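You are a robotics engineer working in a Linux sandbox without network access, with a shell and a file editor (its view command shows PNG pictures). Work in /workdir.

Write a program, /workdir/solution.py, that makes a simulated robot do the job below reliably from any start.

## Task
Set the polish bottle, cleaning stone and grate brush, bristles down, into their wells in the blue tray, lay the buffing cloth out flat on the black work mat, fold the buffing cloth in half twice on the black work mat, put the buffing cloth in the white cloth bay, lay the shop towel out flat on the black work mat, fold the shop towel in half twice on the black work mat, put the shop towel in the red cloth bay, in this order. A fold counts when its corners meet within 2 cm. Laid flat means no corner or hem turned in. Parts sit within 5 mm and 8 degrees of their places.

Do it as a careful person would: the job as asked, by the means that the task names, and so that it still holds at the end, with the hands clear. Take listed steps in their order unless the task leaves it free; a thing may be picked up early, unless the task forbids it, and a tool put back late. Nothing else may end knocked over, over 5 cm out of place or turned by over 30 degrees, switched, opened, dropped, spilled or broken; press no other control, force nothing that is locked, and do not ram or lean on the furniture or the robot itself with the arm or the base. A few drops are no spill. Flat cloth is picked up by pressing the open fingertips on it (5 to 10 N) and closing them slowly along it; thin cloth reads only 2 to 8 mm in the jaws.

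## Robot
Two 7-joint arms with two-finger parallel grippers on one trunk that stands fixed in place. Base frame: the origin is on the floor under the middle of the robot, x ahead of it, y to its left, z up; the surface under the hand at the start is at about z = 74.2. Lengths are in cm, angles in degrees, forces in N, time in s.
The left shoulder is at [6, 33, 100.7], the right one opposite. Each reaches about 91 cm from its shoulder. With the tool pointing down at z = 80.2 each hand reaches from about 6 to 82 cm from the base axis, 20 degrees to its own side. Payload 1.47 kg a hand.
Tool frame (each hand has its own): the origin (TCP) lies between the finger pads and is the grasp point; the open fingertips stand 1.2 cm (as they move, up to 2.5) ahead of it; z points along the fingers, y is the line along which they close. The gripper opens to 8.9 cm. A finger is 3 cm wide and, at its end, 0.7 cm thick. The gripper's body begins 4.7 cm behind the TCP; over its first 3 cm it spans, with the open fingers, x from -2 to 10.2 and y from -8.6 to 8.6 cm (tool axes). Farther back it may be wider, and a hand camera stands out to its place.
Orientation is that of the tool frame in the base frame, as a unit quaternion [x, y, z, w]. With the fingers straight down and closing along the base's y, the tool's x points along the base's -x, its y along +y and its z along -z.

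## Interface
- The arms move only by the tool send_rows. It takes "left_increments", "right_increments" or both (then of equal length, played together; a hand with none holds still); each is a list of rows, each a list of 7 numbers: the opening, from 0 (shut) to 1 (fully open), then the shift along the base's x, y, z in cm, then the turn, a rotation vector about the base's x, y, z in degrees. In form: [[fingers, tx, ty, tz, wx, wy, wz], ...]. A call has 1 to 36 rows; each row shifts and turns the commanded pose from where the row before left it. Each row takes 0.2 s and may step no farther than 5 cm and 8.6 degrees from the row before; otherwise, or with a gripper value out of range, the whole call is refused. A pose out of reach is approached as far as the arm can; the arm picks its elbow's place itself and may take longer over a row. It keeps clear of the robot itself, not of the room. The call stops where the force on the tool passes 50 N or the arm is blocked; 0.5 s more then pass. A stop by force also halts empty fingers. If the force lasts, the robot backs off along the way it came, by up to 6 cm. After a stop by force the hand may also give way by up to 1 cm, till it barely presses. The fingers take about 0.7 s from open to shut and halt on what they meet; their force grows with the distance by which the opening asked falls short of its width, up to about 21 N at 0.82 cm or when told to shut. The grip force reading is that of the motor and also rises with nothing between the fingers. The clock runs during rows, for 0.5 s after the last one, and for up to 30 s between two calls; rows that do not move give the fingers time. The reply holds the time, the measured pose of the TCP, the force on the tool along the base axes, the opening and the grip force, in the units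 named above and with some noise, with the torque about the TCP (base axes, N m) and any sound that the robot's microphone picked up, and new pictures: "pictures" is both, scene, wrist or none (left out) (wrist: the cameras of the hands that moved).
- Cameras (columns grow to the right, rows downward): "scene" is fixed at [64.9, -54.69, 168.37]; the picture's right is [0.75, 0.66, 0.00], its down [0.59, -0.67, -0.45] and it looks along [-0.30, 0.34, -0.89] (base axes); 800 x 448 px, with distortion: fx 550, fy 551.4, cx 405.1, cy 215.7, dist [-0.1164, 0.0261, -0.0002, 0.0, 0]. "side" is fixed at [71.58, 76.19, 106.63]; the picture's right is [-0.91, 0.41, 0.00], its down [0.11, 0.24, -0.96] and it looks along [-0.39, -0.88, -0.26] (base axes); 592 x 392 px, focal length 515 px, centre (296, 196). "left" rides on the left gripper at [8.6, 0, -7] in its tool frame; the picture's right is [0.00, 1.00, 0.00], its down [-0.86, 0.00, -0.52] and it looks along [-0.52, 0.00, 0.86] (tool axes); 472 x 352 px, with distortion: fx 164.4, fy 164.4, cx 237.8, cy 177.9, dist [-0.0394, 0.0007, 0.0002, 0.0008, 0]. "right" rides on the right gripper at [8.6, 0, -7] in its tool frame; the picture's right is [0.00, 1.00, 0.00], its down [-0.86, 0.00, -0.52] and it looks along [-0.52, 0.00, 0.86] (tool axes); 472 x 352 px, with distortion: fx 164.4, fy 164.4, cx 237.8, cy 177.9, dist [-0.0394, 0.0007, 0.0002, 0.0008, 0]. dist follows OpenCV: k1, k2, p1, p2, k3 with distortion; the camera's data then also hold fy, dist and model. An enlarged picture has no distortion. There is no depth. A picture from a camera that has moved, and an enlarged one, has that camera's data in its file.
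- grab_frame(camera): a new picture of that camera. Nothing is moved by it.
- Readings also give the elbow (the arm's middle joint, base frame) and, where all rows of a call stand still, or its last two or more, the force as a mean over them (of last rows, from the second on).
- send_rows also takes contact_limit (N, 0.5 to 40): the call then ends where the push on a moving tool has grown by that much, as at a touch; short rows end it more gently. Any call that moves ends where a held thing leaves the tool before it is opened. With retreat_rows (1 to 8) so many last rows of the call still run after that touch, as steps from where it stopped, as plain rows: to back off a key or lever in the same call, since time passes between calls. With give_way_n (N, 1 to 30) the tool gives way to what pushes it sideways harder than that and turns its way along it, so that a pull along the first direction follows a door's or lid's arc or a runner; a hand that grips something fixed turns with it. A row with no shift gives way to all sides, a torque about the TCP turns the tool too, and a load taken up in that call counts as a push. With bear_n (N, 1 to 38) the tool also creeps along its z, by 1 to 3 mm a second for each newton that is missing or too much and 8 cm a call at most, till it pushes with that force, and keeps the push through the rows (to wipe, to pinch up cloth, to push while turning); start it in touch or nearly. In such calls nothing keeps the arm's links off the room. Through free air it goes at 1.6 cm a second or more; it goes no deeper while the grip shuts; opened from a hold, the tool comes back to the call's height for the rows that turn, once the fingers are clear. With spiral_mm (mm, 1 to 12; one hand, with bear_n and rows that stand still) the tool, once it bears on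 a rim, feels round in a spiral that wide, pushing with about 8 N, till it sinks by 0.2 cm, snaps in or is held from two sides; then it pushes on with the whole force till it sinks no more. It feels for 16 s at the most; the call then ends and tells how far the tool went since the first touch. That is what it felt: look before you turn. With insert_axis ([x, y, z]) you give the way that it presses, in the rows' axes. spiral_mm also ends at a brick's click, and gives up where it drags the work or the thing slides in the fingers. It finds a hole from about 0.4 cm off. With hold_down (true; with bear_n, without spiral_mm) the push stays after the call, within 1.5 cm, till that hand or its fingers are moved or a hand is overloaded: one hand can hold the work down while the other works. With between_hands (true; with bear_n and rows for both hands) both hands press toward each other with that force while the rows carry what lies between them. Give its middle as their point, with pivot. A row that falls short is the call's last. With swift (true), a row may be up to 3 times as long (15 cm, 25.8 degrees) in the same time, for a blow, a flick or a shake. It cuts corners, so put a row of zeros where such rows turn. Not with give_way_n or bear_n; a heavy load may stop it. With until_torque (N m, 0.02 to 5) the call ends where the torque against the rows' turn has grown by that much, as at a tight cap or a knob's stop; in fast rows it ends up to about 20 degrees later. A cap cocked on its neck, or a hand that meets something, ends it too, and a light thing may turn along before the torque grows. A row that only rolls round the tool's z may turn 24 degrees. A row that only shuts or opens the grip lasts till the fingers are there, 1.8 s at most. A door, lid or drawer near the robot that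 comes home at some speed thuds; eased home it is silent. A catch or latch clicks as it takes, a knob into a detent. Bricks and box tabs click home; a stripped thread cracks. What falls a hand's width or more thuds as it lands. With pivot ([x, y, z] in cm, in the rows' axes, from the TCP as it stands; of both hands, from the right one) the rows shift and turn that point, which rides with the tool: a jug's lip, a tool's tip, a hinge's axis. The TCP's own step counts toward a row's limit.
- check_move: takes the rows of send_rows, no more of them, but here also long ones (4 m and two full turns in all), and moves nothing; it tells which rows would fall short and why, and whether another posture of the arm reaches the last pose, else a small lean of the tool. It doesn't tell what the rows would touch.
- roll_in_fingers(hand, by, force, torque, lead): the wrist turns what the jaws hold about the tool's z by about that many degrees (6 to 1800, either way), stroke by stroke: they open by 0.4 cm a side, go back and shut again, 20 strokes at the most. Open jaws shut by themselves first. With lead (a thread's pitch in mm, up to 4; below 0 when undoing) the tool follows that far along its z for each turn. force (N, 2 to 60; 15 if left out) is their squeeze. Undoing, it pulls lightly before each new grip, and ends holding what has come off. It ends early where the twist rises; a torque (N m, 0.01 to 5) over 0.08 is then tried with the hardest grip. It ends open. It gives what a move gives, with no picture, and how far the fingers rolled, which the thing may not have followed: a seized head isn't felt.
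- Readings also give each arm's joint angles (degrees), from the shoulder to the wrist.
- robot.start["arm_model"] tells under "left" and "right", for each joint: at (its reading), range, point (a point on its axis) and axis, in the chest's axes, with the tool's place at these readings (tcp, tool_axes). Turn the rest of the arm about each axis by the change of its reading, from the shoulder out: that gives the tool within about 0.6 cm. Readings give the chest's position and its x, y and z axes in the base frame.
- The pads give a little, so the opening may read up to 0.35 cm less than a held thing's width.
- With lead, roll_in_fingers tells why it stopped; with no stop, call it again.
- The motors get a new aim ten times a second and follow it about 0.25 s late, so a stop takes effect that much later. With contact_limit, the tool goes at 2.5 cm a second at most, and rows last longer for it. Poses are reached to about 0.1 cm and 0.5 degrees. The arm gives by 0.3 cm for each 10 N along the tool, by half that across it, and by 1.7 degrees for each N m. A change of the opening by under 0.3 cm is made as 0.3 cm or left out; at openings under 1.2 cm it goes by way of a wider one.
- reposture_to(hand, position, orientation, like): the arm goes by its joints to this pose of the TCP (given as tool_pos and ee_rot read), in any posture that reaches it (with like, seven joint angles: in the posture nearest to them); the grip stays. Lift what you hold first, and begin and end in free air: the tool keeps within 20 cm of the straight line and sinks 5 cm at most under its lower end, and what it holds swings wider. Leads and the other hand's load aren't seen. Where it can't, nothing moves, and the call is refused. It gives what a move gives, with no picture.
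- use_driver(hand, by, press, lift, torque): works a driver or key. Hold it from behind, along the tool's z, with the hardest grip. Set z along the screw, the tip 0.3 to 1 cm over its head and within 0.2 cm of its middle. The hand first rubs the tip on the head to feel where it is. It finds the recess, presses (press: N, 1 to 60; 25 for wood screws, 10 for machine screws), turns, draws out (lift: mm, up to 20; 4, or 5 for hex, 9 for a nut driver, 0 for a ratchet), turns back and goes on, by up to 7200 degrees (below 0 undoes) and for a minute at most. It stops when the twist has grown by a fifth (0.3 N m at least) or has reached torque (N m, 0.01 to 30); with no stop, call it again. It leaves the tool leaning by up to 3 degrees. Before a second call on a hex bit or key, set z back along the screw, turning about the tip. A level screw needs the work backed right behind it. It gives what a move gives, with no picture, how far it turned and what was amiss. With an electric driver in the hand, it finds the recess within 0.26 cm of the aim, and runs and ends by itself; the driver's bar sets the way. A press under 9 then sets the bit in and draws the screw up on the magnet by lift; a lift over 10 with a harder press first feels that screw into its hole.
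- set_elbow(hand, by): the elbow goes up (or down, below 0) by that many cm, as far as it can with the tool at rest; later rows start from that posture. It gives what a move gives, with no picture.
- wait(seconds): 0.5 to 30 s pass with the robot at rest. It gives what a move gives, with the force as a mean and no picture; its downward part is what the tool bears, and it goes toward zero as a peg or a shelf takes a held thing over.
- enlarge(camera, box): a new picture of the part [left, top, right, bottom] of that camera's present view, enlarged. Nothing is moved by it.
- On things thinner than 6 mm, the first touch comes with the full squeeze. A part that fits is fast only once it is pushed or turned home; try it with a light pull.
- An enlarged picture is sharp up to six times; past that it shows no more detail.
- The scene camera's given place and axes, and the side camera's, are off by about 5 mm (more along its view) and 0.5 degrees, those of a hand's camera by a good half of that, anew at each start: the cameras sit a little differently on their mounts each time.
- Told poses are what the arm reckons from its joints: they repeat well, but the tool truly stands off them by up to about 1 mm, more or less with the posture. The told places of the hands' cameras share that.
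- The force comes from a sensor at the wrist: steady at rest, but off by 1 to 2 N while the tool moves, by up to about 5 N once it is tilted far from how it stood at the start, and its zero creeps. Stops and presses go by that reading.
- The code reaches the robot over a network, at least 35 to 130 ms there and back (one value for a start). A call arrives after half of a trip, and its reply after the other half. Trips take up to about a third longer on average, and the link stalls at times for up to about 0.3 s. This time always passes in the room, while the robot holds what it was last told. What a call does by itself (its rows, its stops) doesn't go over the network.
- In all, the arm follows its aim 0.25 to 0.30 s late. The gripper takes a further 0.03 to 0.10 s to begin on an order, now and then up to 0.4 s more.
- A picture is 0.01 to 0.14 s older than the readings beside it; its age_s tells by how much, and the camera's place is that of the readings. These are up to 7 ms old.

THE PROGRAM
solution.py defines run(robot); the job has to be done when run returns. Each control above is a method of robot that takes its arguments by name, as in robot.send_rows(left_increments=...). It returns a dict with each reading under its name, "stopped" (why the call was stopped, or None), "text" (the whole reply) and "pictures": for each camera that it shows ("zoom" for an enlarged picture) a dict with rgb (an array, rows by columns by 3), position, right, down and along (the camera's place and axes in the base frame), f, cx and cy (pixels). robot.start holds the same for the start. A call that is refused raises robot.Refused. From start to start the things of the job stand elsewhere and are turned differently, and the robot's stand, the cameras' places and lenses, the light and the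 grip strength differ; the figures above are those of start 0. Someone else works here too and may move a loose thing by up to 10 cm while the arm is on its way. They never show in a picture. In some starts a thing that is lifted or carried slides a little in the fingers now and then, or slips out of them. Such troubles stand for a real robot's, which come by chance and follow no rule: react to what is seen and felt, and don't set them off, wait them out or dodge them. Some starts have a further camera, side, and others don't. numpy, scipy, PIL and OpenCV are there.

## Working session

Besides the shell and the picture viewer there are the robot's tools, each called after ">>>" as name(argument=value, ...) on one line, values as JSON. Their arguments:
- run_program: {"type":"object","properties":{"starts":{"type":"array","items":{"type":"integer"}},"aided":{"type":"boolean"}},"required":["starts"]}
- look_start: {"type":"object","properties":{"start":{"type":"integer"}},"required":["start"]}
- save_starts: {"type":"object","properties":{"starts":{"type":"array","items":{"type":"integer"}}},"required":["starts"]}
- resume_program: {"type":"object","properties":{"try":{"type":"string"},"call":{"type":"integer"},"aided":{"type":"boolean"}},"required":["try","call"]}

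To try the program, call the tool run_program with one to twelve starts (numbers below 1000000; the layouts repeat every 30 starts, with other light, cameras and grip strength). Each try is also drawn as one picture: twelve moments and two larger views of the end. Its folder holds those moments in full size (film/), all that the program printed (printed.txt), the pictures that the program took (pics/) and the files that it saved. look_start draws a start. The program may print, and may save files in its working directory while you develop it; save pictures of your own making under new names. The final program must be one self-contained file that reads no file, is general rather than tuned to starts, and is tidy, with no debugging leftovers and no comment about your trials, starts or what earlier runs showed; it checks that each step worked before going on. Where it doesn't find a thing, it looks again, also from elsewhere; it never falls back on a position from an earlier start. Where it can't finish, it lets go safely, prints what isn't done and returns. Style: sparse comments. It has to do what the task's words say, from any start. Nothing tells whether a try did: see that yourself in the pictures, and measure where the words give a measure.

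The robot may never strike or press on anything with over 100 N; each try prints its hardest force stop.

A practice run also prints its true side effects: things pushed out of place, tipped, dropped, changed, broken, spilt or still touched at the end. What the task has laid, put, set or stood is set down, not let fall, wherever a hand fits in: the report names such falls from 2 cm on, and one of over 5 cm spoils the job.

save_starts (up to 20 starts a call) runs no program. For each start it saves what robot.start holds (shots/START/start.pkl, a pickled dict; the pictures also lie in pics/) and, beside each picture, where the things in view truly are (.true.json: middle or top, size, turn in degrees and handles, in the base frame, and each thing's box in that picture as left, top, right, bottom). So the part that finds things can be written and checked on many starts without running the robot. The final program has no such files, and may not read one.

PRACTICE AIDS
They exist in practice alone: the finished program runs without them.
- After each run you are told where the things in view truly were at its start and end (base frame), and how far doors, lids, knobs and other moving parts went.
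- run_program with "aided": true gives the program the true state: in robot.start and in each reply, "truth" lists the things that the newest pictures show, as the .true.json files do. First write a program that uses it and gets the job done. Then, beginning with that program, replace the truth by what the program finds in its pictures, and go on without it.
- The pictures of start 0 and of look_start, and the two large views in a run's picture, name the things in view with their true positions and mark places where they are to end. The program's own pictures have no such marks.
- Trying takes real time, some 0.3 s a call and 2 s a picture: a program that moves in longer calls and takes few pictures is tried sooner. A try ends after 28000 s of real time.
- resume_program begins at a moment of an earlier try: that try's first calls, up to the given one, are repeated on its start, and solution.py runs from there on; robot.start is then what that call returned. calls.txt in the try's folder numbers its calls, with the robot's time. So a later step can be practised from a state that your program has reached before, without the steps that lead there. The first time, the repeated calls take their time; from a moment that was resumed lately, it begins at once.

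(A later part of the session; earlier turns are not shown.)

```bash
cd /workdir; cat src/p4_parts.py src/p2_things.py
```

```text
# ---------------------------------------------------------------- the tray and the parts

NUDGES = .15 * np.array([(0, 0), (1, 0), (-1, 0), (0, 1), (0, -1), (2, 0), (-2, 0), (1, 1), (-1, -1), (1, -1), (-1, 1), (0, 2), (0, -2)])


class Bench(Body):
    def __init__(self, robot):
        super().__init__(robot)
        self.tray = self.mat = None
        self.seated, self.loose = [], {}

    def in_tray(self, xy, z=STRIP):
        return vec(self.tray.apply(vec(xy, 0))[:2], z)

    def park(self, hand):
        place = vec(42, 38, 98) if hand == 'left' else vec(58, self.tray.place[1] + 3, 94)
        self.fly({hand: (place, SIDE[hand] * 180)})

    def survey(self):
        """Finds the tray and the mat, and from the tray's wells the true place of the right hand's camera."""
        here = self.place('right')
        self.move({'left': [dict(to=vec(42, 38, 100), width=FULL_WIDTH)],
                   'right': [dict(to=vec(max(here[0], 46), max(here[1], -20), 102), width=FULL_WIDTH)]})
        for hand in HANDS:
            self.raise_elbow(hand)
        for spot in (None, (48, -16), (56, -12), (44, -22)):
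            views = self.overview(spot, (-90,), 102) if spot else [self.look('right')]
            guesses = self.tray_guesses(views)
            if guesses and self.calibrate_right(guesses[0], views):
                break
        else:
            raise Trouble('the tray is not clearly seen')
        around = self.in_tray((0, 31))[:2]
        for yaw in (-90, -230, -150):
            views = self.overview(around, (yaw,))
            xy, angle, _ = search(views, Grid(around - 36, around + 36, .4), MAT, [MAT_RIM], [], np.arange(-9, 10, 3), 1)[0]
            self.mat, met = fit(views, WORK_MAT, Pose(vec(xy, MAT), turn(0, 0, angle)), reaches=(1.5, .7, .3))
            if met > .35:
                self.loose = {part: self.candidates(part, views)[0][1] for part in PARTS}
                return views
        raise Trouble('the mat is not clearly seen')

    def calibrate_right(self, guess, views):
        self.tray, mount, fits = guess, self.mounts['right'], []
        for yaw in sorted((-255, -180, -90), key=lambda a: abs(a - self.yaw('right'))):
            self.fly({'right': (self.in_tray((3, 9.5), 96) if yaw == -180 else self.in_tray((2, 11), 92), yaw)})
            views = views + [self.look('right')]
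        for guess in self.tray_guesses(views):
            for shift in (0, 1.2, -1.2):
                mount.offset = np.zeros(6)
                fits.append((*fit(views, WELLS, guess.moved(vec(shift, np.zeros(5))), reaches=(.9, .6, .4, .25, .15), mount=mount), mount.offset))
        self.tray, met, offset = max(fits, key=lambda f: f[1], default=(guess, 0, 0))
        mount.offset = offset if met > .65 else np.zeros(6)
        return met > .65

    def tray_guesses(self, views):
        """Likely poses of the tray, sought round its red bay."""
        grid = Grid((10, -75), (95, 10), .25)
        red = np.any([seen & (colour('red', rgb) > .5) for rgb, seen in (view.plan(grid, MAT) for view in views)], axis=0)
        count, _, stats, centres = cv2.connectedComponentsWithStats(np.uint8(red))
        if count < 2 or stats[1:, 4].max() * grid.cell ** 2 < 50:
            return []
        around = grid.low + centres[1 + stats[1:, 4].argmax()][::-1] * grid.cell - RED_BAY
        patches = [(rectangle(34, 5.5, (0, 9.6)), 'blue'), (rectangle(15, 15, RED_BAY), 'red')]
        found = search(views, Grid(around - 30, around + 30, .25), STRIP + .2, [TRAY_RIM], patches, np.arange(-21, 22, 3))
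        return [Pose(vec(xy, STRIP), turn(0, 0, angle)) for xy, angle, _ in found]

    def overview(self, centre, yaws, height=103):
        views = []
        for yaw in yaws:
            self.fly({'right': (vec(max(centre[0] + 4, 47), centre[1], height), yaw)})
            views.append(self.look('right'))
        return views

    def refit_tray(self, busy=None):
        """Follows the tray, which may have been shifted, by its outline and by the wells that are surely empty."""
        model = Model([TRAY_HULL], [ring for ring, part in zip(WELLS.rings, PARTS) if part not in self.seated + [busy]], spacing=.5)
        self.make_way('right')
        for rise in (0, 5):
            views = []
            for xy, z, yaw in (((4, 6), 96, -90), ((4, 11), 94, -180)):
                self.fly({'right': (self.in_tray(vec(xy) + rise, z + rise), yaw)})
                views.append(self.look('right'))
            fits = [fit(views, model, pose, reaches=(1, .6, .4, .25, .15)) for pose in [self.tray] + self.tray_guesses(views)]
            tray, met = max(fits, key=lambda f: f[1])
            if met > .5:
                self.tray = tray if np.abs(tray.apply(TRAY_HULL) - self.tray.apply(TRAY_HULL)).max() > .2 else self.tray
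                return views
        raise Trouble('the tray is not clearly seen')

    def candidates(self, part, views):
        """Ways the part may be lying, the likeliest first."""
        grid, found = Grid(self.mat.place[:2] - (26, 46), self.mat.place[:2] + (36, 34), .25), []
        for lie, (z, rings, patches, angles) in figures(part).items():
            for xy, angle, score in search(views, grid, MAT + z, rings, patches, angles):
                pose, met = fit(views, part.model, part.resting(xy, angle, lie))
                found.append((met * score * (1 if lie == 'upright' else .9), pose, lie))
        return sorted(found, key=lambda f: -f[0])

    def grip_yaw(self, hand, part, pose, lie):
        """The yaw for a grip across the part from above that best clears the bottle in its well."""
        if part is BOTTLE and lie == 'upright':
            return wrist_yaw(hand, pose.place, 180)
        length = max(pose.axes.T * part.size[:, None], key=lambda a: norm(a[:2]))
        options = {wrist_yaw(hand, pose.place, bearing(length) + a) for a in (0, 180)}

        def cost(yaw):
            x, y, _ = (self.in_tray(BOTTLE.well) - pose.place) @ tool_axes(yaw)
            gap = max(-x - 4, x - 11.5, abs(y) - 7.5) if BOTTLE in self.seated else 9
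            return abs(yaw - SIDE[hand] * 180) + 200 * max(4 - gap, 0)
        return min(options, key=cost)

    def hand_for(self, place):
        spare = {h: spare_reach(h, place) for h in HANDS}
        return 'left' if spare['right'] < min(.5, spare['left'] - 2) else 'right'

    def approach(self, part, pose, lie):
        """Hovers over the supposed part, at last closely, and returns the hand and the pose seen from there, or None."""
        hand = self.hand_for(pose.place)
        self.make_way(hand)
        top, views = 2 * pose.place[2] - MAT, []
        for height in (max(top + 6, 91), top + 5):
            self.fly({hand: (vec(pose.place[:2], height), self.grip_yaw(hand, part, pose, lie))}, min(height, 91))
            views.append(self.look(hand))
            if self.tray_gap(pose.place) < 1:
                pose, met = fit(views, part.model, pose, vec(3, 3, 2, 8, 8, 30), (1.2, .7, .4, .25, .15), floor=STRIP + .3)
            else:
                pose, met = fit(views[-1:], part.model, pose)
            if met < .55:
                return None
            if top + 5 > 90:
                break
        return hand, pose

    def make_way(self, hand):
        other = HANDS[hand == 'left']
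        if SIDE[other] * (self.place(other)[1] - (34 if other == 'left' else self.tray.place[1] + 6)) < 0:
            self.park(other)
        if hand == 'left':
            self.calibrate_left()

    def calibrate_left(self):
        mount, views = self.mounts['left'], []
        if mount.offset.any():
            return
        for yaw, z in ((180, 103), (270, 98)):
            self.fly({'left': (vec(self.mat.place[:2] + (0, 8), z), yaw)})
            views.append(self.look('left'))
        fit(views, WORK_MAT, self.mat, HELD_STILL, (1.2, .8, .5, .3), mount)

    def locate(self, part, views):
        """Finds the part, starting from these views, and ends with a hand hovering over it."""
        mat = self.mat.place[:2]
        spots = [(mat, (-90, -230)), (mat + (12, 0), (-180,)), (mat + (0, -22), (-180, -90), 96), (mat + (0, 14), (-90,))]
        for spot in [None] + spots:
            if spot:
                self.make_way('right')
                views = self.overview(*spot)
            for _ in range(3):
                found = self.candidates(part, views) if views else []
                if not found or found[0][0] < .15:
                    break
                seen = self.approach(part, *found[0][1:])
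                if seen:
                    return seen + found[0][2:]
                hand = self.hand_for(found[0][1].place)
                self.fly({hand: (vec(self.place(hand)[:2], 98), self.yaw(hand))})
                views = [self.look(hand)]
        raise Trouble(f'the {part.name} is not to be found')

    def take(self, hand, place, yaw, width, lean=(0, 0)):
        back = -tool_axes(yaw, lean)[:, 2]
        clear = np.clip(self.place(hand)[2] - place[2] - .5, 3, 7)
        over = dict(to=place + back * clear, yaw=yaw, lean=lean, width=min(width + 2.2, FULL_WIDTH), rows=2)
        self.go(hand, *([dict(over, z=self.place(hand)[2])] if norm(lean) > 3 else []), over)
        if self.go(hand, dict(to=place), contact_limit=6):
            raise Trouble('the fingers met something on the way down')
        self.go(hand, dict(width=0, rows=4), dict(rows=2))
        self.check_hold(hand, width)

    def check_hold(self, hand, width):
        if abs(self.opening(hand) - width + .05) > .4:
            raise Trouble('the part is not in the fingers')

    def set_down(self, hand, height):
        """Lowers what the hand holds till it rests, as it should at this height of the TCP, and lets go."""
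        for limit in (3, 4, 6):
            self.go(hand, dict(z=height - 1.2), contact_limit=limit, may_empty=True)
            if self.place(hand)[2] < height + 1 or self.opening(hand) < 1.5:
                break
        self.let_go(hand)

    def let_go(self, hand):
        self.go(hand, dict(width=min(self.opening(hand) + 1.2, FULL_WIDTH), rows=2), dict(rows=2), may_empty=True)
        self.go(hand, dict(by=-5 * self.axes(hand)[:, 2]))

    def clearance(self, part, start, end):
        """How far the way from start to end keeps from the other loose parts."""
        gaps = [99]
        for other, pose in self.loose.items():
            if other is not part and other not in self.seated:
                length = max(pose.axes.T * other.size[:, None], key=lambda a: norm(a[:2]))[:2]
                spine = pose.place[:2] + np.linspace(-.4, .4, 5)[:, None] * length
                gaps.append(np.linalg.norm(np.linspace(start[:2], end[:2], 30)[:, None] - spine, axis=-1).min() - 1.9)
        return min(gaps)

    def free_spot(self, part):
        spots = [vec(x, self.mat.place[1] + y) for x in np.arange(44, min(self.mat.place[0] + 13, 59), 2) for y in range(-6, 11, 2)]
        return max(spots, key=lambda s: min(self.clearance(part, s - (12, 4), s + (7, 2)), 9) - abs(s[0] - 49) / 4 - abs(s[1] + 2) / 8)

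    def insert(self, part, pose):
        hand, width = 'right', part.size[1]
        place = vec(pose.place[:2], pose.place[2] - part.size[2] / 2 + part.grip_height)
        self.take(hand, place, self.grip_yaw(hand, part, pose, 'upright'), width)
        upright = dict(yaw=bearing(self.tray.axes[:, 0]) - 180, lean=(0, 0))
        off_centre = (place - self.place(hand)) @ self.axes(hand)[:, 0]
        well = self.in_tray(part.well - (off_centre, 0), part.grip_height + STRIP + 2.6)
        beside = self.in_tray(part.well + (0, 7 + part.size[0] / 5), well[2])
        is_clear = self.clearance(part, place, beside) > part.size[0] / 2 + 1.5 and self.tray_gap(place) > part.size[0] / 2
        high = part.grip_height + MAT + 4.9
        self.go(hand, dict(z=high - 2.4 * is_clear), step=2)
        self.check_hold(hand, width)
        self.go(hand, dict(upright, to=beside, z=high - 2.4 * is_clear), dict(to=beside, rows=2), dict(to=well), dict(rows=2), step=2.2)
        self.check_hold(hand, width)
        if not self.sink(hand, well, upright, part.grip_height):
            self.go(hand, dict(z=high + 2), dict(to=beside, z=high + 2), dict(to=vec(self.free_spot(part), high)), step=2.2)
            self.set_down(hand, part.grip_height + MAT)
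            raise Trouble('the part did not sink into its well')
        self.let_go(hand)

    def sink(self, hand, well, upright, grip_height):
        """Lowers the held part into its well, trying a little to each side where it meets the rim."""
        rim, home = grip_height + STRIP, grip_height + WELL_FLOOR
        if self.go(hand, dict(upright, to=well, z=rim + .5, rows=5), contact_limit=3):
            return False
        for nudge in NUDGES:
            spot = well + self.tray.axes @ vec(nudge, 0)
            self.go(hand, dict(z=rim + .4), dict(upright, to=spot, z=rim + .4, rows=2))
            self.go(hand, dict(upright, to=spot, z=home - .8, rows=12), contact_limit=3)
            if self.place(hand)[2] < rim - .6:
                if self.place(hand)[2] > home + .25:
                    self.go(hand, dict(rows=5), bear_n=6)
                return True
        return False

    def tray_gap(self, place):
        return (np.abs((place - self.tray.place) @ self.tray.axes)[:2] - TRAY_RIM[0]).max()

    def is_seated(self, part):
        views = self.refit_tray(part)
        home = part.resting(self.in_tray(part.well)[:2], bearing(self.tray.axes[:, 0]), 'upright', WELL_FLOOR)
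        pose, met = fit(views, part.model, home, vec(1, 1, 1, 3, 3, 3), (.5, .3, .2, .15), floor=STRIP + .3)
        log('seat', pose.place - home.place, met, Rotation.from_matrix(pose.axes @ home.axes.T).as_rotvec(degrees=True))
        top = views[0].sample(views[0].project(pose.apply(layers((circle(.6), part.size[2] / 2))))[0][None])
        is_home = norm(pose.place - home.place) < (.95 if part is BOTTLE else .42) and pose.axes[2, 2] > .99
        return met > .6 and is_home and colour(part.tint, top).mean() > .5

    def shift(self, hand, part, pose, lie, spin):
        """Carries the part, as it lies, to a free spot and turns it there."""
        yaw = self.grip_yaw(hand, part, pose, lie)
        spot = self.free_spot(part)
        yaw = min((yaw, wrist_yaw(hand, pose.place, yaw + 180)), key=lambda a: abs(a + spin - wrist_yaw(hand, spot, 180)))
        tall = np.abs(pose.axes[2]) @ part.size
        grip = max(min(tall * .62, tall - 2), tall - 4, 2.8)
        place = vec(pose.place[:2], pose.place[2] - tall / 2 + grip)
        lean = reaching_lean(hand, place)
        width = np.abs(tool_axes(yaw)[:, 1] @ pose.axes) @ part.size if part is not BOTTLE else part.size[1]
        self.fly({hand: (vec(place[:2], max(place[2] + 7, 88)), yaw)}, 88)
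        self.take(hand, place, yaw, width, lean)
        along = toward(yaw + spin) * (lean @ toward(yaw))
        high = max(place[2] + 1, grip + MAT + 4.9)
        self.go(hand, dict(z=high, lean=reaching_lean(hand, vec(place[:2], high))), dict(to=vec(spot, high), yaw=wrist_yaw(hand, spot, yaw + spin), lean=along), step=2.2)
        self.check_hold(hand, width)
        self.set_down(hand, grip + MAT)

    def rearrange(self, hand, part, pose, lie):
        """One step toward having the part upright within the right hand's reach: a shift, or a quarter tumble."""
        if lie == 'upright':
            return self.shift(hand, part, pose, lie, 0)
        rising = 2 if abs(pose.axes[2, 2]) < .5 and (part is not BRUSH or lie == 'end') else 0
        tall, wide = np.abs(pose.axes[2]) @ part.size, part.size[rising]
        leans = vec(62, -28) if tall < wide else vec(-28, 62)
        out = unit(pose.place[:2] - SHOULDER['right'])
        up = pose.axes[:, rising]
        if (part is STONE or rising == 0) and up[:2] @ out * leans[0] > 0:
            up = -up
        spin = wrap(bearing(-out * leans[0]) - bearing(up))
        if abs(spin) > 25 or norm(self.free_spot(part) - pose.place[:2]) > 5 or pose.place[2] - tall / 2 > MAT + .5:
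            return self.shift(hand, part, pose, lie, spin)
        out = -unit(up[:2]) * np.sign(leans[0])
        first, last = max(tall / 2, 2.7), max(wide / 2, 2.7)
        place = pose.place + (first - tall / 2) * UP + (last - wide / 2) * up
        yaw = wrist_yaw('right', place, bearing(out) + 180)
        width = np.abs(np.cross(up, UP) @ pose.axes) @ part.size if part is not BOTTLE else part.size[1]
        self.take('right', place, yaw, width, out * leans[0])
        self.go('right', dict(z=MAT + np.hypot(first, last) + 1.2), dict(lean=out * leans[1]), step=2, spin=6)
        self.check_hold('right', width)
        self.set_down('right', last + MAT)

    def back_off(self):
        """Sets down whatever a hand still holds and lifts both hands clear."""
        for hand in HANDS * 2:
            try:
                if self.width[hand] < .1 and self.opening(hand) > 1.5:
                    self.set_down(hand, MAT + 3)
                here = vec(self.place(hand)[:2], max(self.place(hand)[2], 96))
                if self.width[hand] < FULL_WIDTH or self.place(hand)[2] < 95:
                    self.go(hand, dict(z=max(self.place(hand)[2], 86), width=max(self.width[hand], 3)),
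                            dict(to=here, lean=reaching_lean(hand, here)), dict(width=FULL_WIDTH))
            except Trouble as trouble:
                print(f'While backing off: {trouble}')

    def stow(self, part, views):
        for attempt in range(12):
            try:
                hand, pose, lie = self.locate(part, views)
                self.loose[part] = pose
                if lie == 'upright' and norm((pose.place - self.in_tray(part.well))[:2]) < 1 and self.is_seated(part):
                    break
                if lie != 'upright' or hand != 'right' or spare_reach(hand, pose.place) < .5 or self.tray_gap(pose.place) < 1:
                    self.rearrange(hand, part, pose, lie)
                    self.back_off()
                else:
                    self.insert(part, pose)
                    if self.is_seated(part):
                        break
            except Trouble as trouble:
                print(f'{part.name}: {trouble}')
                self.back_off()
                self.refit_tray(part)
            views = [self.look('right')]
        else:
            raise Trouble(f'the {part.name} is not in its well')
        self.seated.append(part)

class Part:
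    """A part's own frame lies in its middle, x along its length, z up when it stands as it should."""

    def __init__(self, name, size, well, model, tint, grip_height):
        self.name, self.size, self.well, self.model = name, vec(size), vec(well), model
        self.tint, self.grip_height = tint, grip_height

    def resting(self, xy, angle, lie, floor=MAT):
        axes = turn(0, 0, angle) @ turn(LIES[lie])
        return Pose(vec(xy, floor + np.abs(axes[2]) @ self.size / 2), axes)


LIES = {'upright': (0, 0, 0), 'side': (90, 0, 0), 'end': (0, 90, 0), 'back': (180, 0, 0)}
BOTTLE = Part('polish bottle', (3.8, 3.8, 11.9), (-12.78, 9.58), Model([
    layers((circle(1.15), 4.25), (circle(1.15), 5.95)),
    layers((circle(1.75), -5.95), (circle(1.9), -5.7), (circle(1.9), 2.7), (circle(1.7), 3.5), (circle(1.1), 4.2))]), 'blue', 7.6)
STONE = Part('cleaning stone', (7.1, 3.1, 4.2), (-4.08, 9.58), Model(faces=box_faces(7.05, 3.05, 4.2)), 'grey', 4.2)
BRUSH = Part('grate brush', (14.1, 2.9, 3.8), (9.42, 9.58), Model([
    layers((rectangle(14.1, 2.2), -.3), (rectangle(14.1, 2.9), .1), (rectangle(14.1, 2.9), 1.5), (rectangle(14.1, 2.2), 1.9))]), 'tan', 4.2)
PARTS = (BOTTLE, STONE, BRUSH)
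WELL_RIMS = [circle(1.97, BOTTLE.well, 24), rectangle(7.27, 3.3, STONE.well), rectangle(14.3, 3.1, BRUSH.well)]
WELLS = Model(rings=[layers((rim, 0)) for rim in WELL_RIMS])
TRAY_RIM = rectangle(36.4, 25.2)
TRAY_HULL = layers((TRAY_RIM, TABLE - STRIP), (TRAY_RIM, 0), (rectangle(36.4, 18.8, (0, -3.2)), TRAY_TOP - STRIP))
MAT_RIM = rectangle(36, 33.6)
WORK_MAT = Model(rings=[layers((MAT_RIM, 0))], spacing=1)
WHITE_BAY, RED_BAY, BAY_SIZE = vec(-9, -3.2), vec(9, -3.2), vec(17.6, 18)


def figures(part):
    """For each way a part can lie: its height above the floor, edges and colours as seen from above, and the turns to try."""
    half, whole = np.arange(0, 180, 7.5), np.arange(0, 360, 7.5)
    if part is BOTTLE:
        cap = rectangle(1.3, 1.6, (5.1, 0))
        return {'upright': (11.9, [circle(1.15, sides=6)], [(circle(.8), 'blue')], [0]),
                'end': (2.2, [rectangle(9.6, 3.9, (-1.15, 0))], [(cap, 'blue'), (rectangle(1, 1.6, (3.1, 0)), 'white')], whole)}
    if part is STONE:
        return {lie: (z, [rectangle(a, b)], [(rectangle(a - 1.4, b - 1.4), 'grey')], half)
                for lie, (a, b, z) in {'upright': (7.1, 3.1, 4.2), 'side': (7.1, 4.2, 3.1), 'end': (4.2, 3.1, 7.1)}.items()}
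    block = rectangle(14.1, 2.2, (0, -.8))
    return {'upright': (3.6, [rectangle(14.1, 2.9)], [(rectangle(13, 2), 'tan')], half),
            'side': (2.6, [block], [(rectangle(13, 1.4, (0, -.8)), 'tan')], whole),
            'back': (2, [rectangle(14.1, 2.9)], [(rectangle(13, 2.9), 'tan')], half),
            'end': (14.1, [rectangle(2.2, 2.9, (.8, 0))], [(rectangle(1.6, 2.2, (.8, 0)), 'tan')], whole)}
```

```bash
cd /workdir; cat dev/dbg.py dev/r3.py dev/x4.py dev/mk.sh dev/ms.sh dev/res.sh dev/pin.sh dev/zz.sh dev/lg.sh; ls dev runs | head -200
```

```text
import pickle, time, traceback
np.set_printoptions(precision=2, suppress=True, linewidth=200)
_print = print
LOG = open('log.txt', 'w', buffering=1)
TRUTH = {}
CALLS = [0]
def log(*a): _print(*a, file=LOG)
SAID = []
def print(*a):
    log('PRINT', *a); SAID.append(1)
    if len(SAID) < 4: _print(*[str(x)[:110] for x in a])
    if len(SAID) > MOST[0]: raise SystemExit
MOST = [6]
def short(x):
    if isinstance(x, Pose): return f'<{x.place} {bearing(x.axes[:, 0]):.0f}>'
    if isinstance(x, (list, tuple)): return '(' + ' '.join(short(v) for v in x[:5]) + ')'
    if isinstance(x, dict): return '{' + ' '.join(f'{k}:{short(v)}' for k, v in x.items()) + '}'
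    if isinstance(x, float): return f'{x:.2f}'
    if isinstance(x, np.ndarray): return str(x).replace('\n', '') if x.size < 13 else f'arr{x.shape}'
    if isinstance(x, Sheet): return f'[area {x.area:.0f} corners {x.corners.round(1).tolist()} sides {x.sides} gaps {x.gaps}]'
    if isinstance(x, Grip): return f'[{x.edge} yaw {x.yaw:.0f}]'
    if callable(x): return ''
    if hasattr(x, 'name'): return x.name
    if isinstance(x, (View, Model, Grid, Mount)) or hasattr(x, 'robot'): return ''
    return str(x)
class Spy:
    def __init__(s, robot): s._r = robot; s.start = robot.start; s.Refused = robot.Refused; s.last = robot.start; s.note(robot.start)
    def note(s, r):
        if 'left_tool_pos' in r: s.last = r
        for t in r.get('truth') or []: TRUTH[t['name']] = t
    def __getattr__(s, name):
        def f(**k):
            CALLS[0] += 1; r = getattr(s._r, name)(**k); s.note(r)
            if name in ('send_rows', 'set_elbow', 'reposture_to'):
                hs = [h for h in HANDS if h + '_increments' in k or k.get('hand') == h]
                odd = [l[:200] for l in r['text'].split('\n') if any(w in l for w in ('out of reach', 'leant', 'sound', 'heard', 'spiral', 'felt'))]
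                log(f'   #{CALLS[0]} t{r["time_s"]}', name[:4], {a: b for a, b in k.items() if 'incr' not in a} or '', *[f'{h[0]} {vec(r[h + "_tool_pos"])} F{r[h + "_ft_force"]} op {r[h + "_opening"]} gf {r[h + "_gripper_force"]} ey {r[h + "_elbow"][1]:.0f} j7 {r[h + "_joint angles"][6]:.0f} J{np.round(r[h + "_joint angles"][:5]).astype(int).tolist()}' for h in hs], (r['stopped'] or '')[15:75], *odd)
            elif name == 'check_move': log(f'   #{CALLS[0]} check', r['text'][:200].replace('\n', ' '))
            elif name in ('grab_frame', 'enlarge'):
                p = list(r['pictures'].values())[0]; cam = k['camera']
                pickle.dump(dict(p, truth=r.get('truth'), hand=cam, offset=BENCH[0].mounts[cam].offset if cam in HANDS else None, white=BENCH[0].mounts[cam].white if cam in HANDS else None, pose={a: b for a, b in s.last.items() if a not in ('pictures', 'truth', 'arm_model')}), open(f'v{CALLS[0]:03d}.pkl', 'wb'))
                log(f'   #{CALLS[0]} {"look" if name == "grab_frame" else "zoom"} {cam}')
                for t in r.get('truth') or []:
                    if 'own_corners' in t and t['name'] == WATCH[0]:
                        c = np.array(t['own_corners']); D = lambda *p: vec([np.linalg.norm(c[i] - c[j]) for i, j in p]).round(1)
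                        line = f"      true {str(c.round(1).tolist()).replace(' ', '')} d {D((0, 1), (1, 2), (2, 3), (3, 0), (0, 2), (1, 3))} open {t['lies_open']} top {t['top_z']}"
                        if line != getattr(s, 'line', 0): log(line)
                        s.line = line
                    elif t['name'] == WATCH[0]: log('      true', t['centre'], 'yaw', t['yaw'], 'tilt', t['tilt'])
            return r
        return f
BENCH = [None]; WATCH = [None]
def traced(owner, name):
    g = getattr(owner, name) if owner else globals()[name]
    def f(*a, **k):
        if owner:
            BENCH[0] = a[0]
            for x in a[1:2]:
                if hasattr(x, 'name'): WATCH[0] = x.name
            log(name, short(a[1:]))
        out = g(*a, **k)
        if out is not None: log(' ->', name, short(out))
        return out
    setattr(owner, name, f) if owner else globals().__setitem__(name, f)
def trace(owner, *names):
    for n in names:
        if owner is None or hasattr(owner, n): traced(owner, n)
trace(Bench, 'survey', 'calibrate_right', 'candidates', 'approach', 'locate', 'insert', 'is_seated', 'back_off', 'stow', 'rearrange', 'shift', 'refit_tray', 'free_spot', 'calibrate_left')
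trace(None, 'fit')
trace(Folder, 'inspect', 'aim', 'pinch', 'tighten', 'fetch', 'spread', 'first_fold', 'second_fold', 'put_away', 'smooth', 'lay_out', 'pack', 'unfold', 'adjust', 'drop_cloth')
def state(b): log('STATE', CALLS[0], repr(dict(tray=(b.tray.place.tolist(), bearing(b.tray.axes[:, 0])), mat=(b.mat.place.tolist(), bearing(b.mat.axes[:, 0])), mounts={h: (m.offset.tolist(), m.white.tolist()) for h, m in b.mounts.items()})))
def restore(robot, S):
    b = Folder(Spy(robot)); BENCH[0] = b; b.seated = list(PARTS)
    b.tray, b.mat = (Pose(S[k][0], turn(0, 0, S[k][1])) for k in ('tray', 'mat'))
    for h, (o, w) in S['mounts'].items(): b.mounts[h].offset, b.mounts[h].white = vec(o), np.float32(w)
    b.last_seen = b.work_spot(); state(b); return b
def zoom(b, h, box=(100, 60, 372, 260)): b.robot.enlarge(camera=h, box=list(box))
CAMS = {}
def peek(b, X, rad=9, cam='side'):
    if cam not in CAMS: CAMS[cam] = b.robot.grab_frame(camera=cam)['pictures'][cam]
    p = CAMS[cam]; H, W = p['rgb'].shape[:2]
    d = vec(X) - p['position']; z = d @ p['along']; u = p['cx'] + p['f'] * (d @ p['right']) / z; v = p['cy'] + p['f'] * (d @ p['down']) / z; w = p['f'] * rad / z
    b.robot.enlarge(camera=cam, box=[int(max(0, u - w)), int(max(0, v - w * .6)), int(min(W, u + w)), int(min(H, v + w * .6))])
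def true(cloth): return np.array(TRUTH[cloth.name]['own_corners'])
def tr(b, tag='', h='right'): log('TAG', tag); b.robot.grab_frame(camera=h)
def pats(b, ways, layers, hover=2.5):
    touch = MAT + finger_reach(0) + .1 * layers - .05
    b.move({h: [dict(z=max(b.place(h)[2], 82), width=0), dict(to=vec(w[0][0][0], 82), yaw=w[0][1], lean=(0, 0))] for h, w in ways.items()})
    b.move({h: [s for pts, yaw in w for s in [dict(to=vec(pts[0], touch + hover), yaw=yaw, rows=2)] + [dict(to=vec(p, touch + (.35 if k < len(pts) - 1 else 0)), rows=4) for k, p in enumerate(pts)] + [dict(rows=2), dict(z=touch + hover, rows=2)]] + [dict(z=84)] for h, w in ways.items()}, may_empty=True)
def tag(b, cloth, what):
    c = true(cloth); t = TRUTH[cloth.name]; D = lambda *p: vec([np.linalg.norm(c[i] - c[j]) for i, j in p]).round(1)
    log('RESULT', cloth.tint, what, '#%d' % CALLS[0], 'open', t['lies_open'], 'top', t['top_z'], str(c.round(1).tolist()).replace(' ', ''), D((0, 1), (1, 2), (2, 3), (3, 0), (0, 2), (1, 3)))
def do_cloth(b, cloth):
    b.last_seen = b.mat.place[:2] + ((-10, 35) if cloth is CLOTHS[0] else (16, 37))
    sheet = b.inspect(cloth)
    for _ in range(4):
        if b.shortfall(sheet) < -.7: break
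        b.fetch(cloth, sheet); sheet = b.inspect(cloth); tag(b, cloth, 'fetched')
    b.spread(cloth, sheet); sheet = b.inspect(cloth); tag(b, cloth, 'spread')
    b.iron(sheet); flat = b.inspect(cloth); tag(b, cloth, 'flat'); state(b)
    b.first_fold(cloth, flat); sheet = b.inspect(cloth); tag(b, cloth, 'fold1'); state(b)
    b.second_fold(cloth, sheet, flat); sheet = b.inspect(cloth); tag(b, cloth, 'fold2'); state(b)
    b.put_away(cloth, sheet); b.fly({'right': (vec(b.last_seen, 92), -180)}); zoom(b, 'right', (60, 20, 412, 282)); tag(b, cloth, 'bay'); state(b)
def run(robot):
    b = Folder(Spy(robot)); BENCH[0] = b
    try:
        views = b.survey()
        for part in PARTS: b.stow(part, views)
        b.park('right'); b.calibrate_left(); state(b)
        for cloth in CLOTHS: do_cloth(b, cloth)
    except Exception: print(traceback.format_exc()[-100:]); log(traceback.format_exc())
def body(b, cloth, flat):
    sheet = b.inspect(cloth); tag(b, cloth, 'fold1')
    b.second_fold(cloth, sheet, flat); sheet = b.inspect(cloth); tag(b, cloth, 'fold2')
    c = true(cloth)[0]; b.park('left'); b.fly({'right': (vec(c[0] + 3, c[1] - 3, 84), 0)}, 86); zoom(b, 'right', (130, 40, 342, 200))
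    b.put_away(cloth, sheet); b.fly({'right': (vec(b.last_seen, 92), -180)}); zoom(b, 'right', (120, 60, 352, 232)); tag(b, cloth, 'bay')
cd /workdir; cat src/p[0-8]*.py dev/dbg.py "$@" > solution.py; python3 -m py_compile solution.py; rm -rf __pycache__
# usage: ms.sh "runs" body.py -> solution.py that resumes with the state whose hands stand where the robot's do
cd /workdir; python3 dev/states.py $1 > /tmp/S.py
cat >> /tmp/S.py <<'F'
class Flat: pass
def run(robot):
    at = vec(robot.start['left_tool_pos'], robot.start['right_tool_pos']); S = min(STATES, key=lambda s: norm(vec(s['at']) - at))
    b = restore(robot, S); log('RESTORED', S['stage'], norm(vec(S['at']) - at)); flat = Flat(); flat.corners = np.array(S['flat'] or [])
    if S['seen']: b.last_seen = np.mean(S['seen'], 0)
    try: body(b, CLOTHS[S['cloth']], flat)
    except Exception: print(traceback.format_exc()[-100:]); log(traceback.format_exc())
F
sh dev/mk.sh /tmp/S.py $2
# usage: res.sh runnumber [pattern] -> stage results of each start
for d in /workdir/runs/$1_*; do echo "== $(basename $d)"; grep -h "^RESULT\|^PRINT\|Trouble:\|Error" $d/log.txt | grep "${2:-.}" | sed -E 's/^RESULT //; s/ +/ /g; s/\[ /[/; s/open //; s/top //; s/yellow/Y/; s/green/G/' | cut -c1-170; done
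# usage: pin.sh runs... -> results and the readings of the firm pinches
for r in "$@"; do for d in /workdir/runs/${r}_*; do echo "== $(basename $d)"; awk '/^pinch/{p=1} /^ +#/&&p&&/gf [12][0-9]\./&&!/bear_n/&&!/op 0.0 /{l=$0} /^(aim|inspect|tighten|put_away)|look|zoom/{if(l!=""){gsub(/ F\[[^]]*\]| ey [^J]*J\[[^]]*\]| t[0-9.]+ send/,"",l); print l; l=""}; p=0} /^RESULT|^PRINT|^TAG/{print}' $d/log.txt | sed -E 's/^RESULT //; s/ +/ /g; s/\[ /[/g; s/open //; s/top //; s/yellow/Y/; s/green/G/' | cut -c1-160; done; done
# usage: zz.sh cols width runs... -> sheet of the enlarged pictures of these runs
cd /workdir; c=$1; w=$2; shift; shift; python3 dev/pk.py $c $w $(for r in "$@"; do for d in runs/${r}_*; do grep -E "#[0-9]+ zoom" $d/log.txt | sed -E 's/ *#([0-9]+).*/\1/' | xargs -r printf "$d/v%03d.pkl "; done; done)
# usage: lg.sh run [from-pattern] -> the cloth part of a log, shortened
awk -v p="${2:-STATE}" '$0 ~ p {f=1} f' /workdir/runs/$1/log.txt | grep -v "^  File\|^    [a-z~^]\|^Traceback" | sed -E 's/ ey [-0-9]+ j7 [-0-9]+ J\[[^]]*\]//g; s/^STATE ([0-9]+).*/STATE \1/; s/ send / /; s/ +/ /g; s/\[ /[/g; s/, /,/g' | cut -c1-${3:-210}
dev:
dbg.py
e1.py
e10.py
e11.py
e12.py
e13.py
e14.py
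e15.py
e16.py
e17.py
e18.py
e19.py
e2.py
e20.py
e21.py
e22.py
e23.py
e24.py
e25.py
e26.py
e27.py
e28.py
e29.py
e3.py
e4.py
e5.py
e6.py
e7.py
e8.py
e9.py
ey.py
geo.py
last.sh
lg.sh
lib0.py
lib1.py
mk.sh
mont.py
ms.sh
mt.py
ov.py
p6_hang.py
p6_old.py
pin.sh
pk.py
pv.py
q.sh
r1.py
r2.py
r3.py
res.sh
rs.sh
show.sh
states.py
summ.py
summ2.py
sv.py
t1.py
t2.py
t3.py
t4.py
t5.py
t6.py
t7.py
tw.py
vt.py
x1.py
x2.py
x3.py
x4.py
x5.py
x6.py
x7.py
x8.py
x9.py
zm.sh
zs.sh
zz.sh

runs:
003_start0
004_start8
005_start0
006_start0
007_start8
008_start8
009_start8
010_start8
011_start8
012_start8
013_start8
014_start8
015_start8
016_start8
017_start8
018_start8
019_start8
020_start8
021_start8
022_start8
023_start8
024_start8
025_start8
026_start8
027_start8
028_start8
029_start8
030_start8
031_start8
032_start8
033_start8
034_start8
035_start8
036_start8
037_start8
038_start8
039_start8
040_start8
041_start8
042_start8
043_start8
044_start8
045_start8
046_start8
047_start8
048_start0
048_start1
048_start10
048_start11
048_start14
048_start17
048_start2
048_start23
048_start3
048_start5
048_start6
048_start9
049_start1
049_start23
049_start5
049_start9
050_start13
050_start2
050_start9
051_start0
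051_start14
051_start18
051_start3
051_start31
051_start35
051_start36
051_start39
051_start6
051_start9
052_start0
052_start14
052_start3
052_start35
052_start6
053_start0
053_start3
054_start0
054_start14
054_start18
054_start3
054_start6
054_start9
055_start0
055_start3
055_start9
056_start0
057_start0
058_start0
059_start0
060_start0
061_start0
062_start0
063_start0
064_start0
065_start0
066_start0
067_start0
068_start0
069_start0
070_start0
071_start0
072_start0
073_start0
074_start0
075_start0
076_start0
076_start28
076_start3
076_start9
077_start28
078_start0
```

```bash
cd /workdir; sh dev/res.sh 076; sh dev/res.sh 075; sh dev/res.sh 078; ls runs/076_start0 | head -20; ls runs/076_start0/film; cat dev/states.py
```

```text
== 076_start0
PRINT cleaning stone: stopped in row 9 (right hand): the held thing left the tool; the commanded pose is now the measured one
Y spread #103 0.93 75.5 [[31.5,4.4,74.3],[31.8,-22.6,74.3],[58.2,-23.7,74.3],[58.0,4.0,74.3]] [27. 26.4 27.7 26.5 38.8 37.3]
Y flat #115 0.99 74.7 [[30.4,4.8,74.3],[30.5,-23.0,74.3],[58.5,-23.6,74.3],[58.2,3.9,74.3]] [27.8 28. 27.5 27.8 40. 38.6]
Y fold1 #131 0.5 76.3 [[30.5,4.8,74.3],[31.0,-23.1,74.3],[30.5,-22.7,75.5],[30.6,4.9,75.5]] [27.9 1.4 27.6 1.2 27.5 28. ]
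Y fold2 #154 0.27 77.7 [[30.8,4.7,74.3],[30.1,3.8,75.8],[29.4,4.5,75.3],[30.7,4.6,74.5]] [1.9 1.1 1.5 0.2 1.7 1.6]
Y bay #169 0.26 77.7 [[25.5,-50.6,74.5],[27.1,-51.4,75.8],[26.0,-51.6,75.4],[25.1,-49.0,74.8]] [2.2 1.2 2.8 1.7 1.4 3.3]
G fetched #177 0.9 75.9 [[43.0,36.0,74.1],[33.9,10.5,74.2],[61.4,9.4,74.1],[62.4,36.6,74.1]] [27.1 27.5 27.2 19.4 32.3 38.6]
G spread #194 0.96 75.7 [[31.4,3.3,74.3],[32.2,-23.9,74.6],[59.4,-23.8,74.1],[57.9,3.7,74.3]] [27.2 27.2 27.5 26.5 39. 37.7]
G flat #206 1.0 75.4 [[30.1,3.6,74.3],[31.0,-24.3,74.6],[59.1,-23.6,74.1],[58.2,3.8,74.3]] [27.9 28.1 27.4 28.1 39.8 39.1]
G fold1 #222 0.53 75.9 [[30.4,3.7,74.3],[31.1,-24.2,74.4],[30.9,-24.1,75.5],[29.5,3.2,75.4]] [27.9 1.1 27.3 1.5 27.8 27.5]
PRINT raise Trouble('the cloth is not where it was')
<run_path>.Trouble: the cloth is not where it was
<run_path>.Trouble: the cloth is not where it was
== 076_start28
Y spread #91 0.94 75.5 [[36.8,4.7,74.3],[36.5,-22.2,74.3],[63.1,-23.8,74.3],[63.3,3.7,74.3]] [26.9 26.6 27.5 26.5 38.8 37.3]
Y flat #103 1.0 74.8 [[35.7,5.1,74.3],[35.3,-22.5,74.3],[63.2,-23.8,74.3],[63.4,3.9,74.3]] [27.6 27.9 27.7 27.7 39.9 38.6]
Y fold1 #119 0.52 75.8 [[35.9,5.2,74.3],[35.8,-22.6,74.3],[35.0,-22.2,75.5],[36.5,5.5,75.4]] [27.8 1.5 27.7 1.3 27.4 28.1]
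Y fold2 #142 0.28 76.5 [[36.5,5.1,74.3],[35.9,3.7,75.7],[34.5,4.9,75.2],[36.6,5.2,74.6]] [2.1 1.9 2.2 0.3 2.2 2. ]
Y bay #157 0.23 77.9 [[36.6,-47.8,74.7],[36.9,-50.6,75.8],[35.0,-50.7,75.2],[34.6,-48.7,74.7]] [3. 2. 2.1 2.2 3.3 3.2]
G fetched #168 0.89 75.9 [[52.1,34.8,74.1],[37.3,12.5,74.2],[64.1,5.9,74.1],[70.5,32.4,74.1]] [26.8 27.6 27.3 18.6 31.3 38.7]
G spread #189 0.97 75.7 [[36.8,3.6,74.3],[36.7,-23.7,74.6],[63.8,-23.8,74.3],[63.2,3.9,74.4]] [27.3 27.1 27.7 26.4 38.5 38.3]
G flat #201 1.0 75.2 [[35.6,3.9,74.3],[35.4,-24.0,74.6],[63.5,-24.0,74.3],[63.6,3.7,74.3]] [27.9 28.1 27.7 28. 39.5 39.5]
G fold1 #217 0.52 75.9 [[35.7,3.9,74.3],[35.5,-24.0,74.3],[34.8,-23.8,75.4],[35.4,4.0,75.5]] [27.9 1.3 27.8 1.2 27.7 28. ]
G fold2 #240 0.27 76.9 [[35.7,3.9,74.3],[44.7,-6.3,76.1],[34.1,3.3,75.1],[35.1,3.9,74.9]] [13.7 14.3 1.2 0.8 1.9 14.1]
G bay #257 0.26 77.8 [[65.9,-39.1,74.5],[54.7,-49.1,77.7],[67.1,-40.7,75.1],[66.9,-41.5,74.8]] [15.4 15.2 0.9 2.6 2.1 14.7]
== 076_start3
Y fetched #87 0.78 75.7 [[32.5,46.2,74.1],[34.7,18.7,74.1],[56.6,19.1,74.1],[56.5,45.3,74.1]] [27.6 21.9 26.2 24. 36.3 34.4]
Y fetched #93 0.85 75.9 [[33.4,45.7,74.1],[33.7,18.2,74.1],[56.2,16.2,74.1],[59.3,42.6,74.1]] [27.5 22.6 26.6 26.1 37.3 35.4]
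Y spread #110 0.94 75.4 [[41.7,14.8,74.3],[41.5,-12.7,74.3],[68.1,-13.8,74.3],[68.0,13.6,74.3]] [27.5 26.6 27.4 26.3 38.9 37.3]
Y flat #122 1.0 74.8 [[40.7,15.0,74.4],[40.4,-12.9,74.3],[68.3,-13.8,74.3],[68.5,13.4,74.3]] [27.9 27.9 27.2 27.8 39.9 38.5]
Y fold1 #138 0.51 75.7 [[40.9,15.1,74.3],[40.9,-12.9,74.3],[40.1,-12.2,75.6],[41.8,15.3,75.4]] [28. 1.7 27.6 1.4 27.3 28.2]
Y fold2 #163 0.26 77.8 [[40.9,15.0,74.3],[40.2,14.1,76.0],[39.4,14.6,75.3],[41.1,14.7,74.6]] [2. 1.2 1.8 0.5 1.8 1.8]
Y bay #178 0.26 77.5 [[41.6,-42.4,74.5],[42.5,-42.0,76.0],[41.1,-42.4,75.5],[41.0,-41.4,74.8]] [1.8 1.5 1.2 1.2 1.1 2. ]
G fetched #187 0.89 75.9 [[38.4,44.3,74.1],[34.4,17.9,74.1],[61.6,22.5,74.1],[56.8,49.3,74.1]] [26.7 27.6 27.2 19.1 31.8 38.6]
G fetched #193 0.88 75.7 [[38.3,44.5,74.1],[32.7,19.1,70.0],[56.1,15.8,74.1],[59.0,42.8,74.1]] [26.3 24. 27.2 20.8 33.8 35.6]
G spread #210 0.97 75.7 [[42.3,13.5,74.3],[42.2,-13.8,74.6],[69.5,-14.0,74.3],[69.3,13.6,74.3]] [27.3 27.3 27.6 27. 38.7 38.5]
G flat #222 1.0 74.7 [[41.0,13.9,74.3],[41.0,-14.0,74.6],[69.1,-14.0,74.3],[69.1,13.8,74.3]] [27.9 28.1 27.8 28.1 39.6 39.5]
G fold1 #238 0.53 75.9 [[41.2,13.9,74.3],[41.1,-14.1,74.4],[40.5,-13.9,75.5],[40.8,13.9,75.5]] [28. 1.3 27.8 1.3 27.8 28. ]
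G fold2 #263 0.28 76.3 [[41.2,13.8,74.3],[40.7,12.2,74.9],[39.6,13.2,74.5],[40.6,13.7,74.6]] [1.8 1.5 1.1 0.7 1.7 1.5]
G bay #279 0.25 77.3 [[72.0,-32.1,74.7],[69.0,-29.8,75.2],[70.5,-29.3,74.7],[70.9,-30.2,74.5]] [3.8 1.7 1. 2.2 3.2 2.1]
== 076_start9
Y spread #89 0.93 75.5 [[34.2,19.7,74.3],[34.1,-7.4,74.3],[60.5,-8.7,74.3],[60.6,18.8,74.3]] [27.1 26.4 27.5 26.4 38.7 37.3]
Y flat #101 0.99 74.9 [[33.2,20.1,74.3],[32.9,-7.7,74.3],[61.0,-8.6,74.3],[61.0,18.8,74.3]] [27.8 28.1 27.4 27.8 40. 38.6]
Y fold1 #119 0.52 75.7 [[33.6,20.3,74.3],[33.4,-7.7,74.3],[32.7,-7.3,75.5],[33.9,20.3,75.5]] [28. 1.4 27.6 1.2 27.6 28. ]
Y fold2 #145 0.27 77.0 [[33.6,20.3,74.3],[33.4,19.1,75.6],[32.0,19.5,75.2],[33.2,20.1,74.6]] [1.8 1.5 1.5 0.5 2. 1.4]
Y bay #163 0.22 77.8 [[33.2,-36.4,74.5],[31.9,-36.3,75.4],[30.6,-36.4,75.5],[33.1,-36.2,74.6]] [1.6 1.3 2.7 0.2 2.8 1.4]
G fetched #174 0.89 75.9 [[32.7,49.0,74.1],[27.2,22.9,74.1],[54.6,25.3,74.1],[52.0,52.4,74.1]] [26.7 27.5 27.2 19.6 32.3 38.5]
G fetched #180 0.88 75.8 [[32.7,49.3,74.1],[24.0,23.7,74.2],[51.0,21.3,74.1],[53.2,48.5,74.1]] [27. 27.1 27.3 20.5 33.4 38.3]
G spread #199 0.95 75.7 [[35.5,19.3,74.3],[34.3,-8.3,74.6],[60.7,-9.0,74.3],[62.0,18.4,74.3]] [27.6 26.4 27.4 26.5 37.9 38.5]
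G flat #211 0.99 75.6 [[34.5,19.6,74.3],[33.3,-8.4,74.6],[61.2,-9.0,74.3],[62.2,18.1,74.3]] [28. 27.9 27.1 27.7 39.1 39.2]
G fold1 #227 0.53 75.8 [[34.5,19.6,74.3],[33.4,-8.4,74.4],[32.4,-8.0,75.5],[34.2,19.8,75.5]] [28. 1.5 27.9 1.3 27.7 28.2]
G fold2 #251 0.29 76.7 [[34.5,19.6,74.3],[40.8,8.9,75.9],[33.0,19.3,75.0],[33.9,19.4,74.6]] [12.5 13. 1. 0.7 1.7 12.6]
G bay #265 0.26 81.4 [[56.8,-26.5,75.2],[58.1,-26.9,77.0],[62.1,-29.2,74.5],[54.8,-36.9,74.7]] [2.3 5.2 10.6 10.6 6. 10.8]
== 075_start0
PRINT ts limit at 55 N (the readings are from after the stop); the commanded pose is now the measured one
<run_path>.Trouble: stopped in row 35 (left hand): the force on the tool passed its limit at 55 N (the readings are from after the stop); the commanded pose is now the me
== 078_start0
Y fold1 #3 0.5 76.3 [[30.5,4.8,74.3],[31.0,-23.1,74.3],[30.5,-22.7,75.5],[30.6,4.9,75.5]] [27.9 1.4 27.6 1.2 27.5 28. ]
Y fold2 #26 0.26 77.1 [[30.5,4.8,74.3],[31.1,4.6,75.5],[32.6,5.5,74.7],[30.5,4.5,74.9]] [1.4 1.9 2.3 0.7 2.2 0.9]
Y bay #44 0.25 77.5 [[24.7,-52.8,74.5],[26.5,-51.4,75.6],[25.3,-49.3,74.8],[24.5,-50.1,75.0]] [2.5 2.5 1.1 2.8 3.6 2.5]
calls.txt
film
film.png
log.txt
pics
printed.txt
solution.py
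v004.pkl
v006.pkl
v008.pkl
v010.pkl
v012.pkl
v014.pkl
v026.pkl
v028.pkl
v030.pkl
v032.pkl
v040.pkl
v042.pkl
v043.pkl
00_0s.png
01_32s.png
02_50s.png
03_75s.png
04_99s.png
05_118s.png
06_152s.png
07_182s.png
08_228s.png
09_291s.png
10_344s.png
11_422s.png
import re, sys, glob, ast
out = []
for d in sys.argv[1:]:
    for f in sorted(glob.glob(f'/workdir/runs/{d}*/log.txt')):
        at = {}; cloth = 0; flat = None; last = None; stage = ''
        for line in open(f):
            if line.startswith('   #'):
                for h, v in re.findall(r' ([lr]) \[([^]]*)\] F', line): at[h] = [float(x) for x in v.split()]
            if line.startswith(' -> inspect'): last = ast.literal_eval(re.search(r'corners (\[\[.*?\]\])', line).group(1))
            if line.startswith('RESULT'):
                w = line.split(); cloth = int(w[1] == 'green'); stage = w[2]
                if stage == 'flat': flat = last
            if line.startswith('STATE') and len(at) == 2:
                S = ast.literal_eval(line.split(' ', 2)[2]); S.update(at=at['l'] + at['r'], cloth=cloth, flat=S.get('flat') or flat, stage=stage, seen=last); out.append(S)
print('STATES =', out)
```

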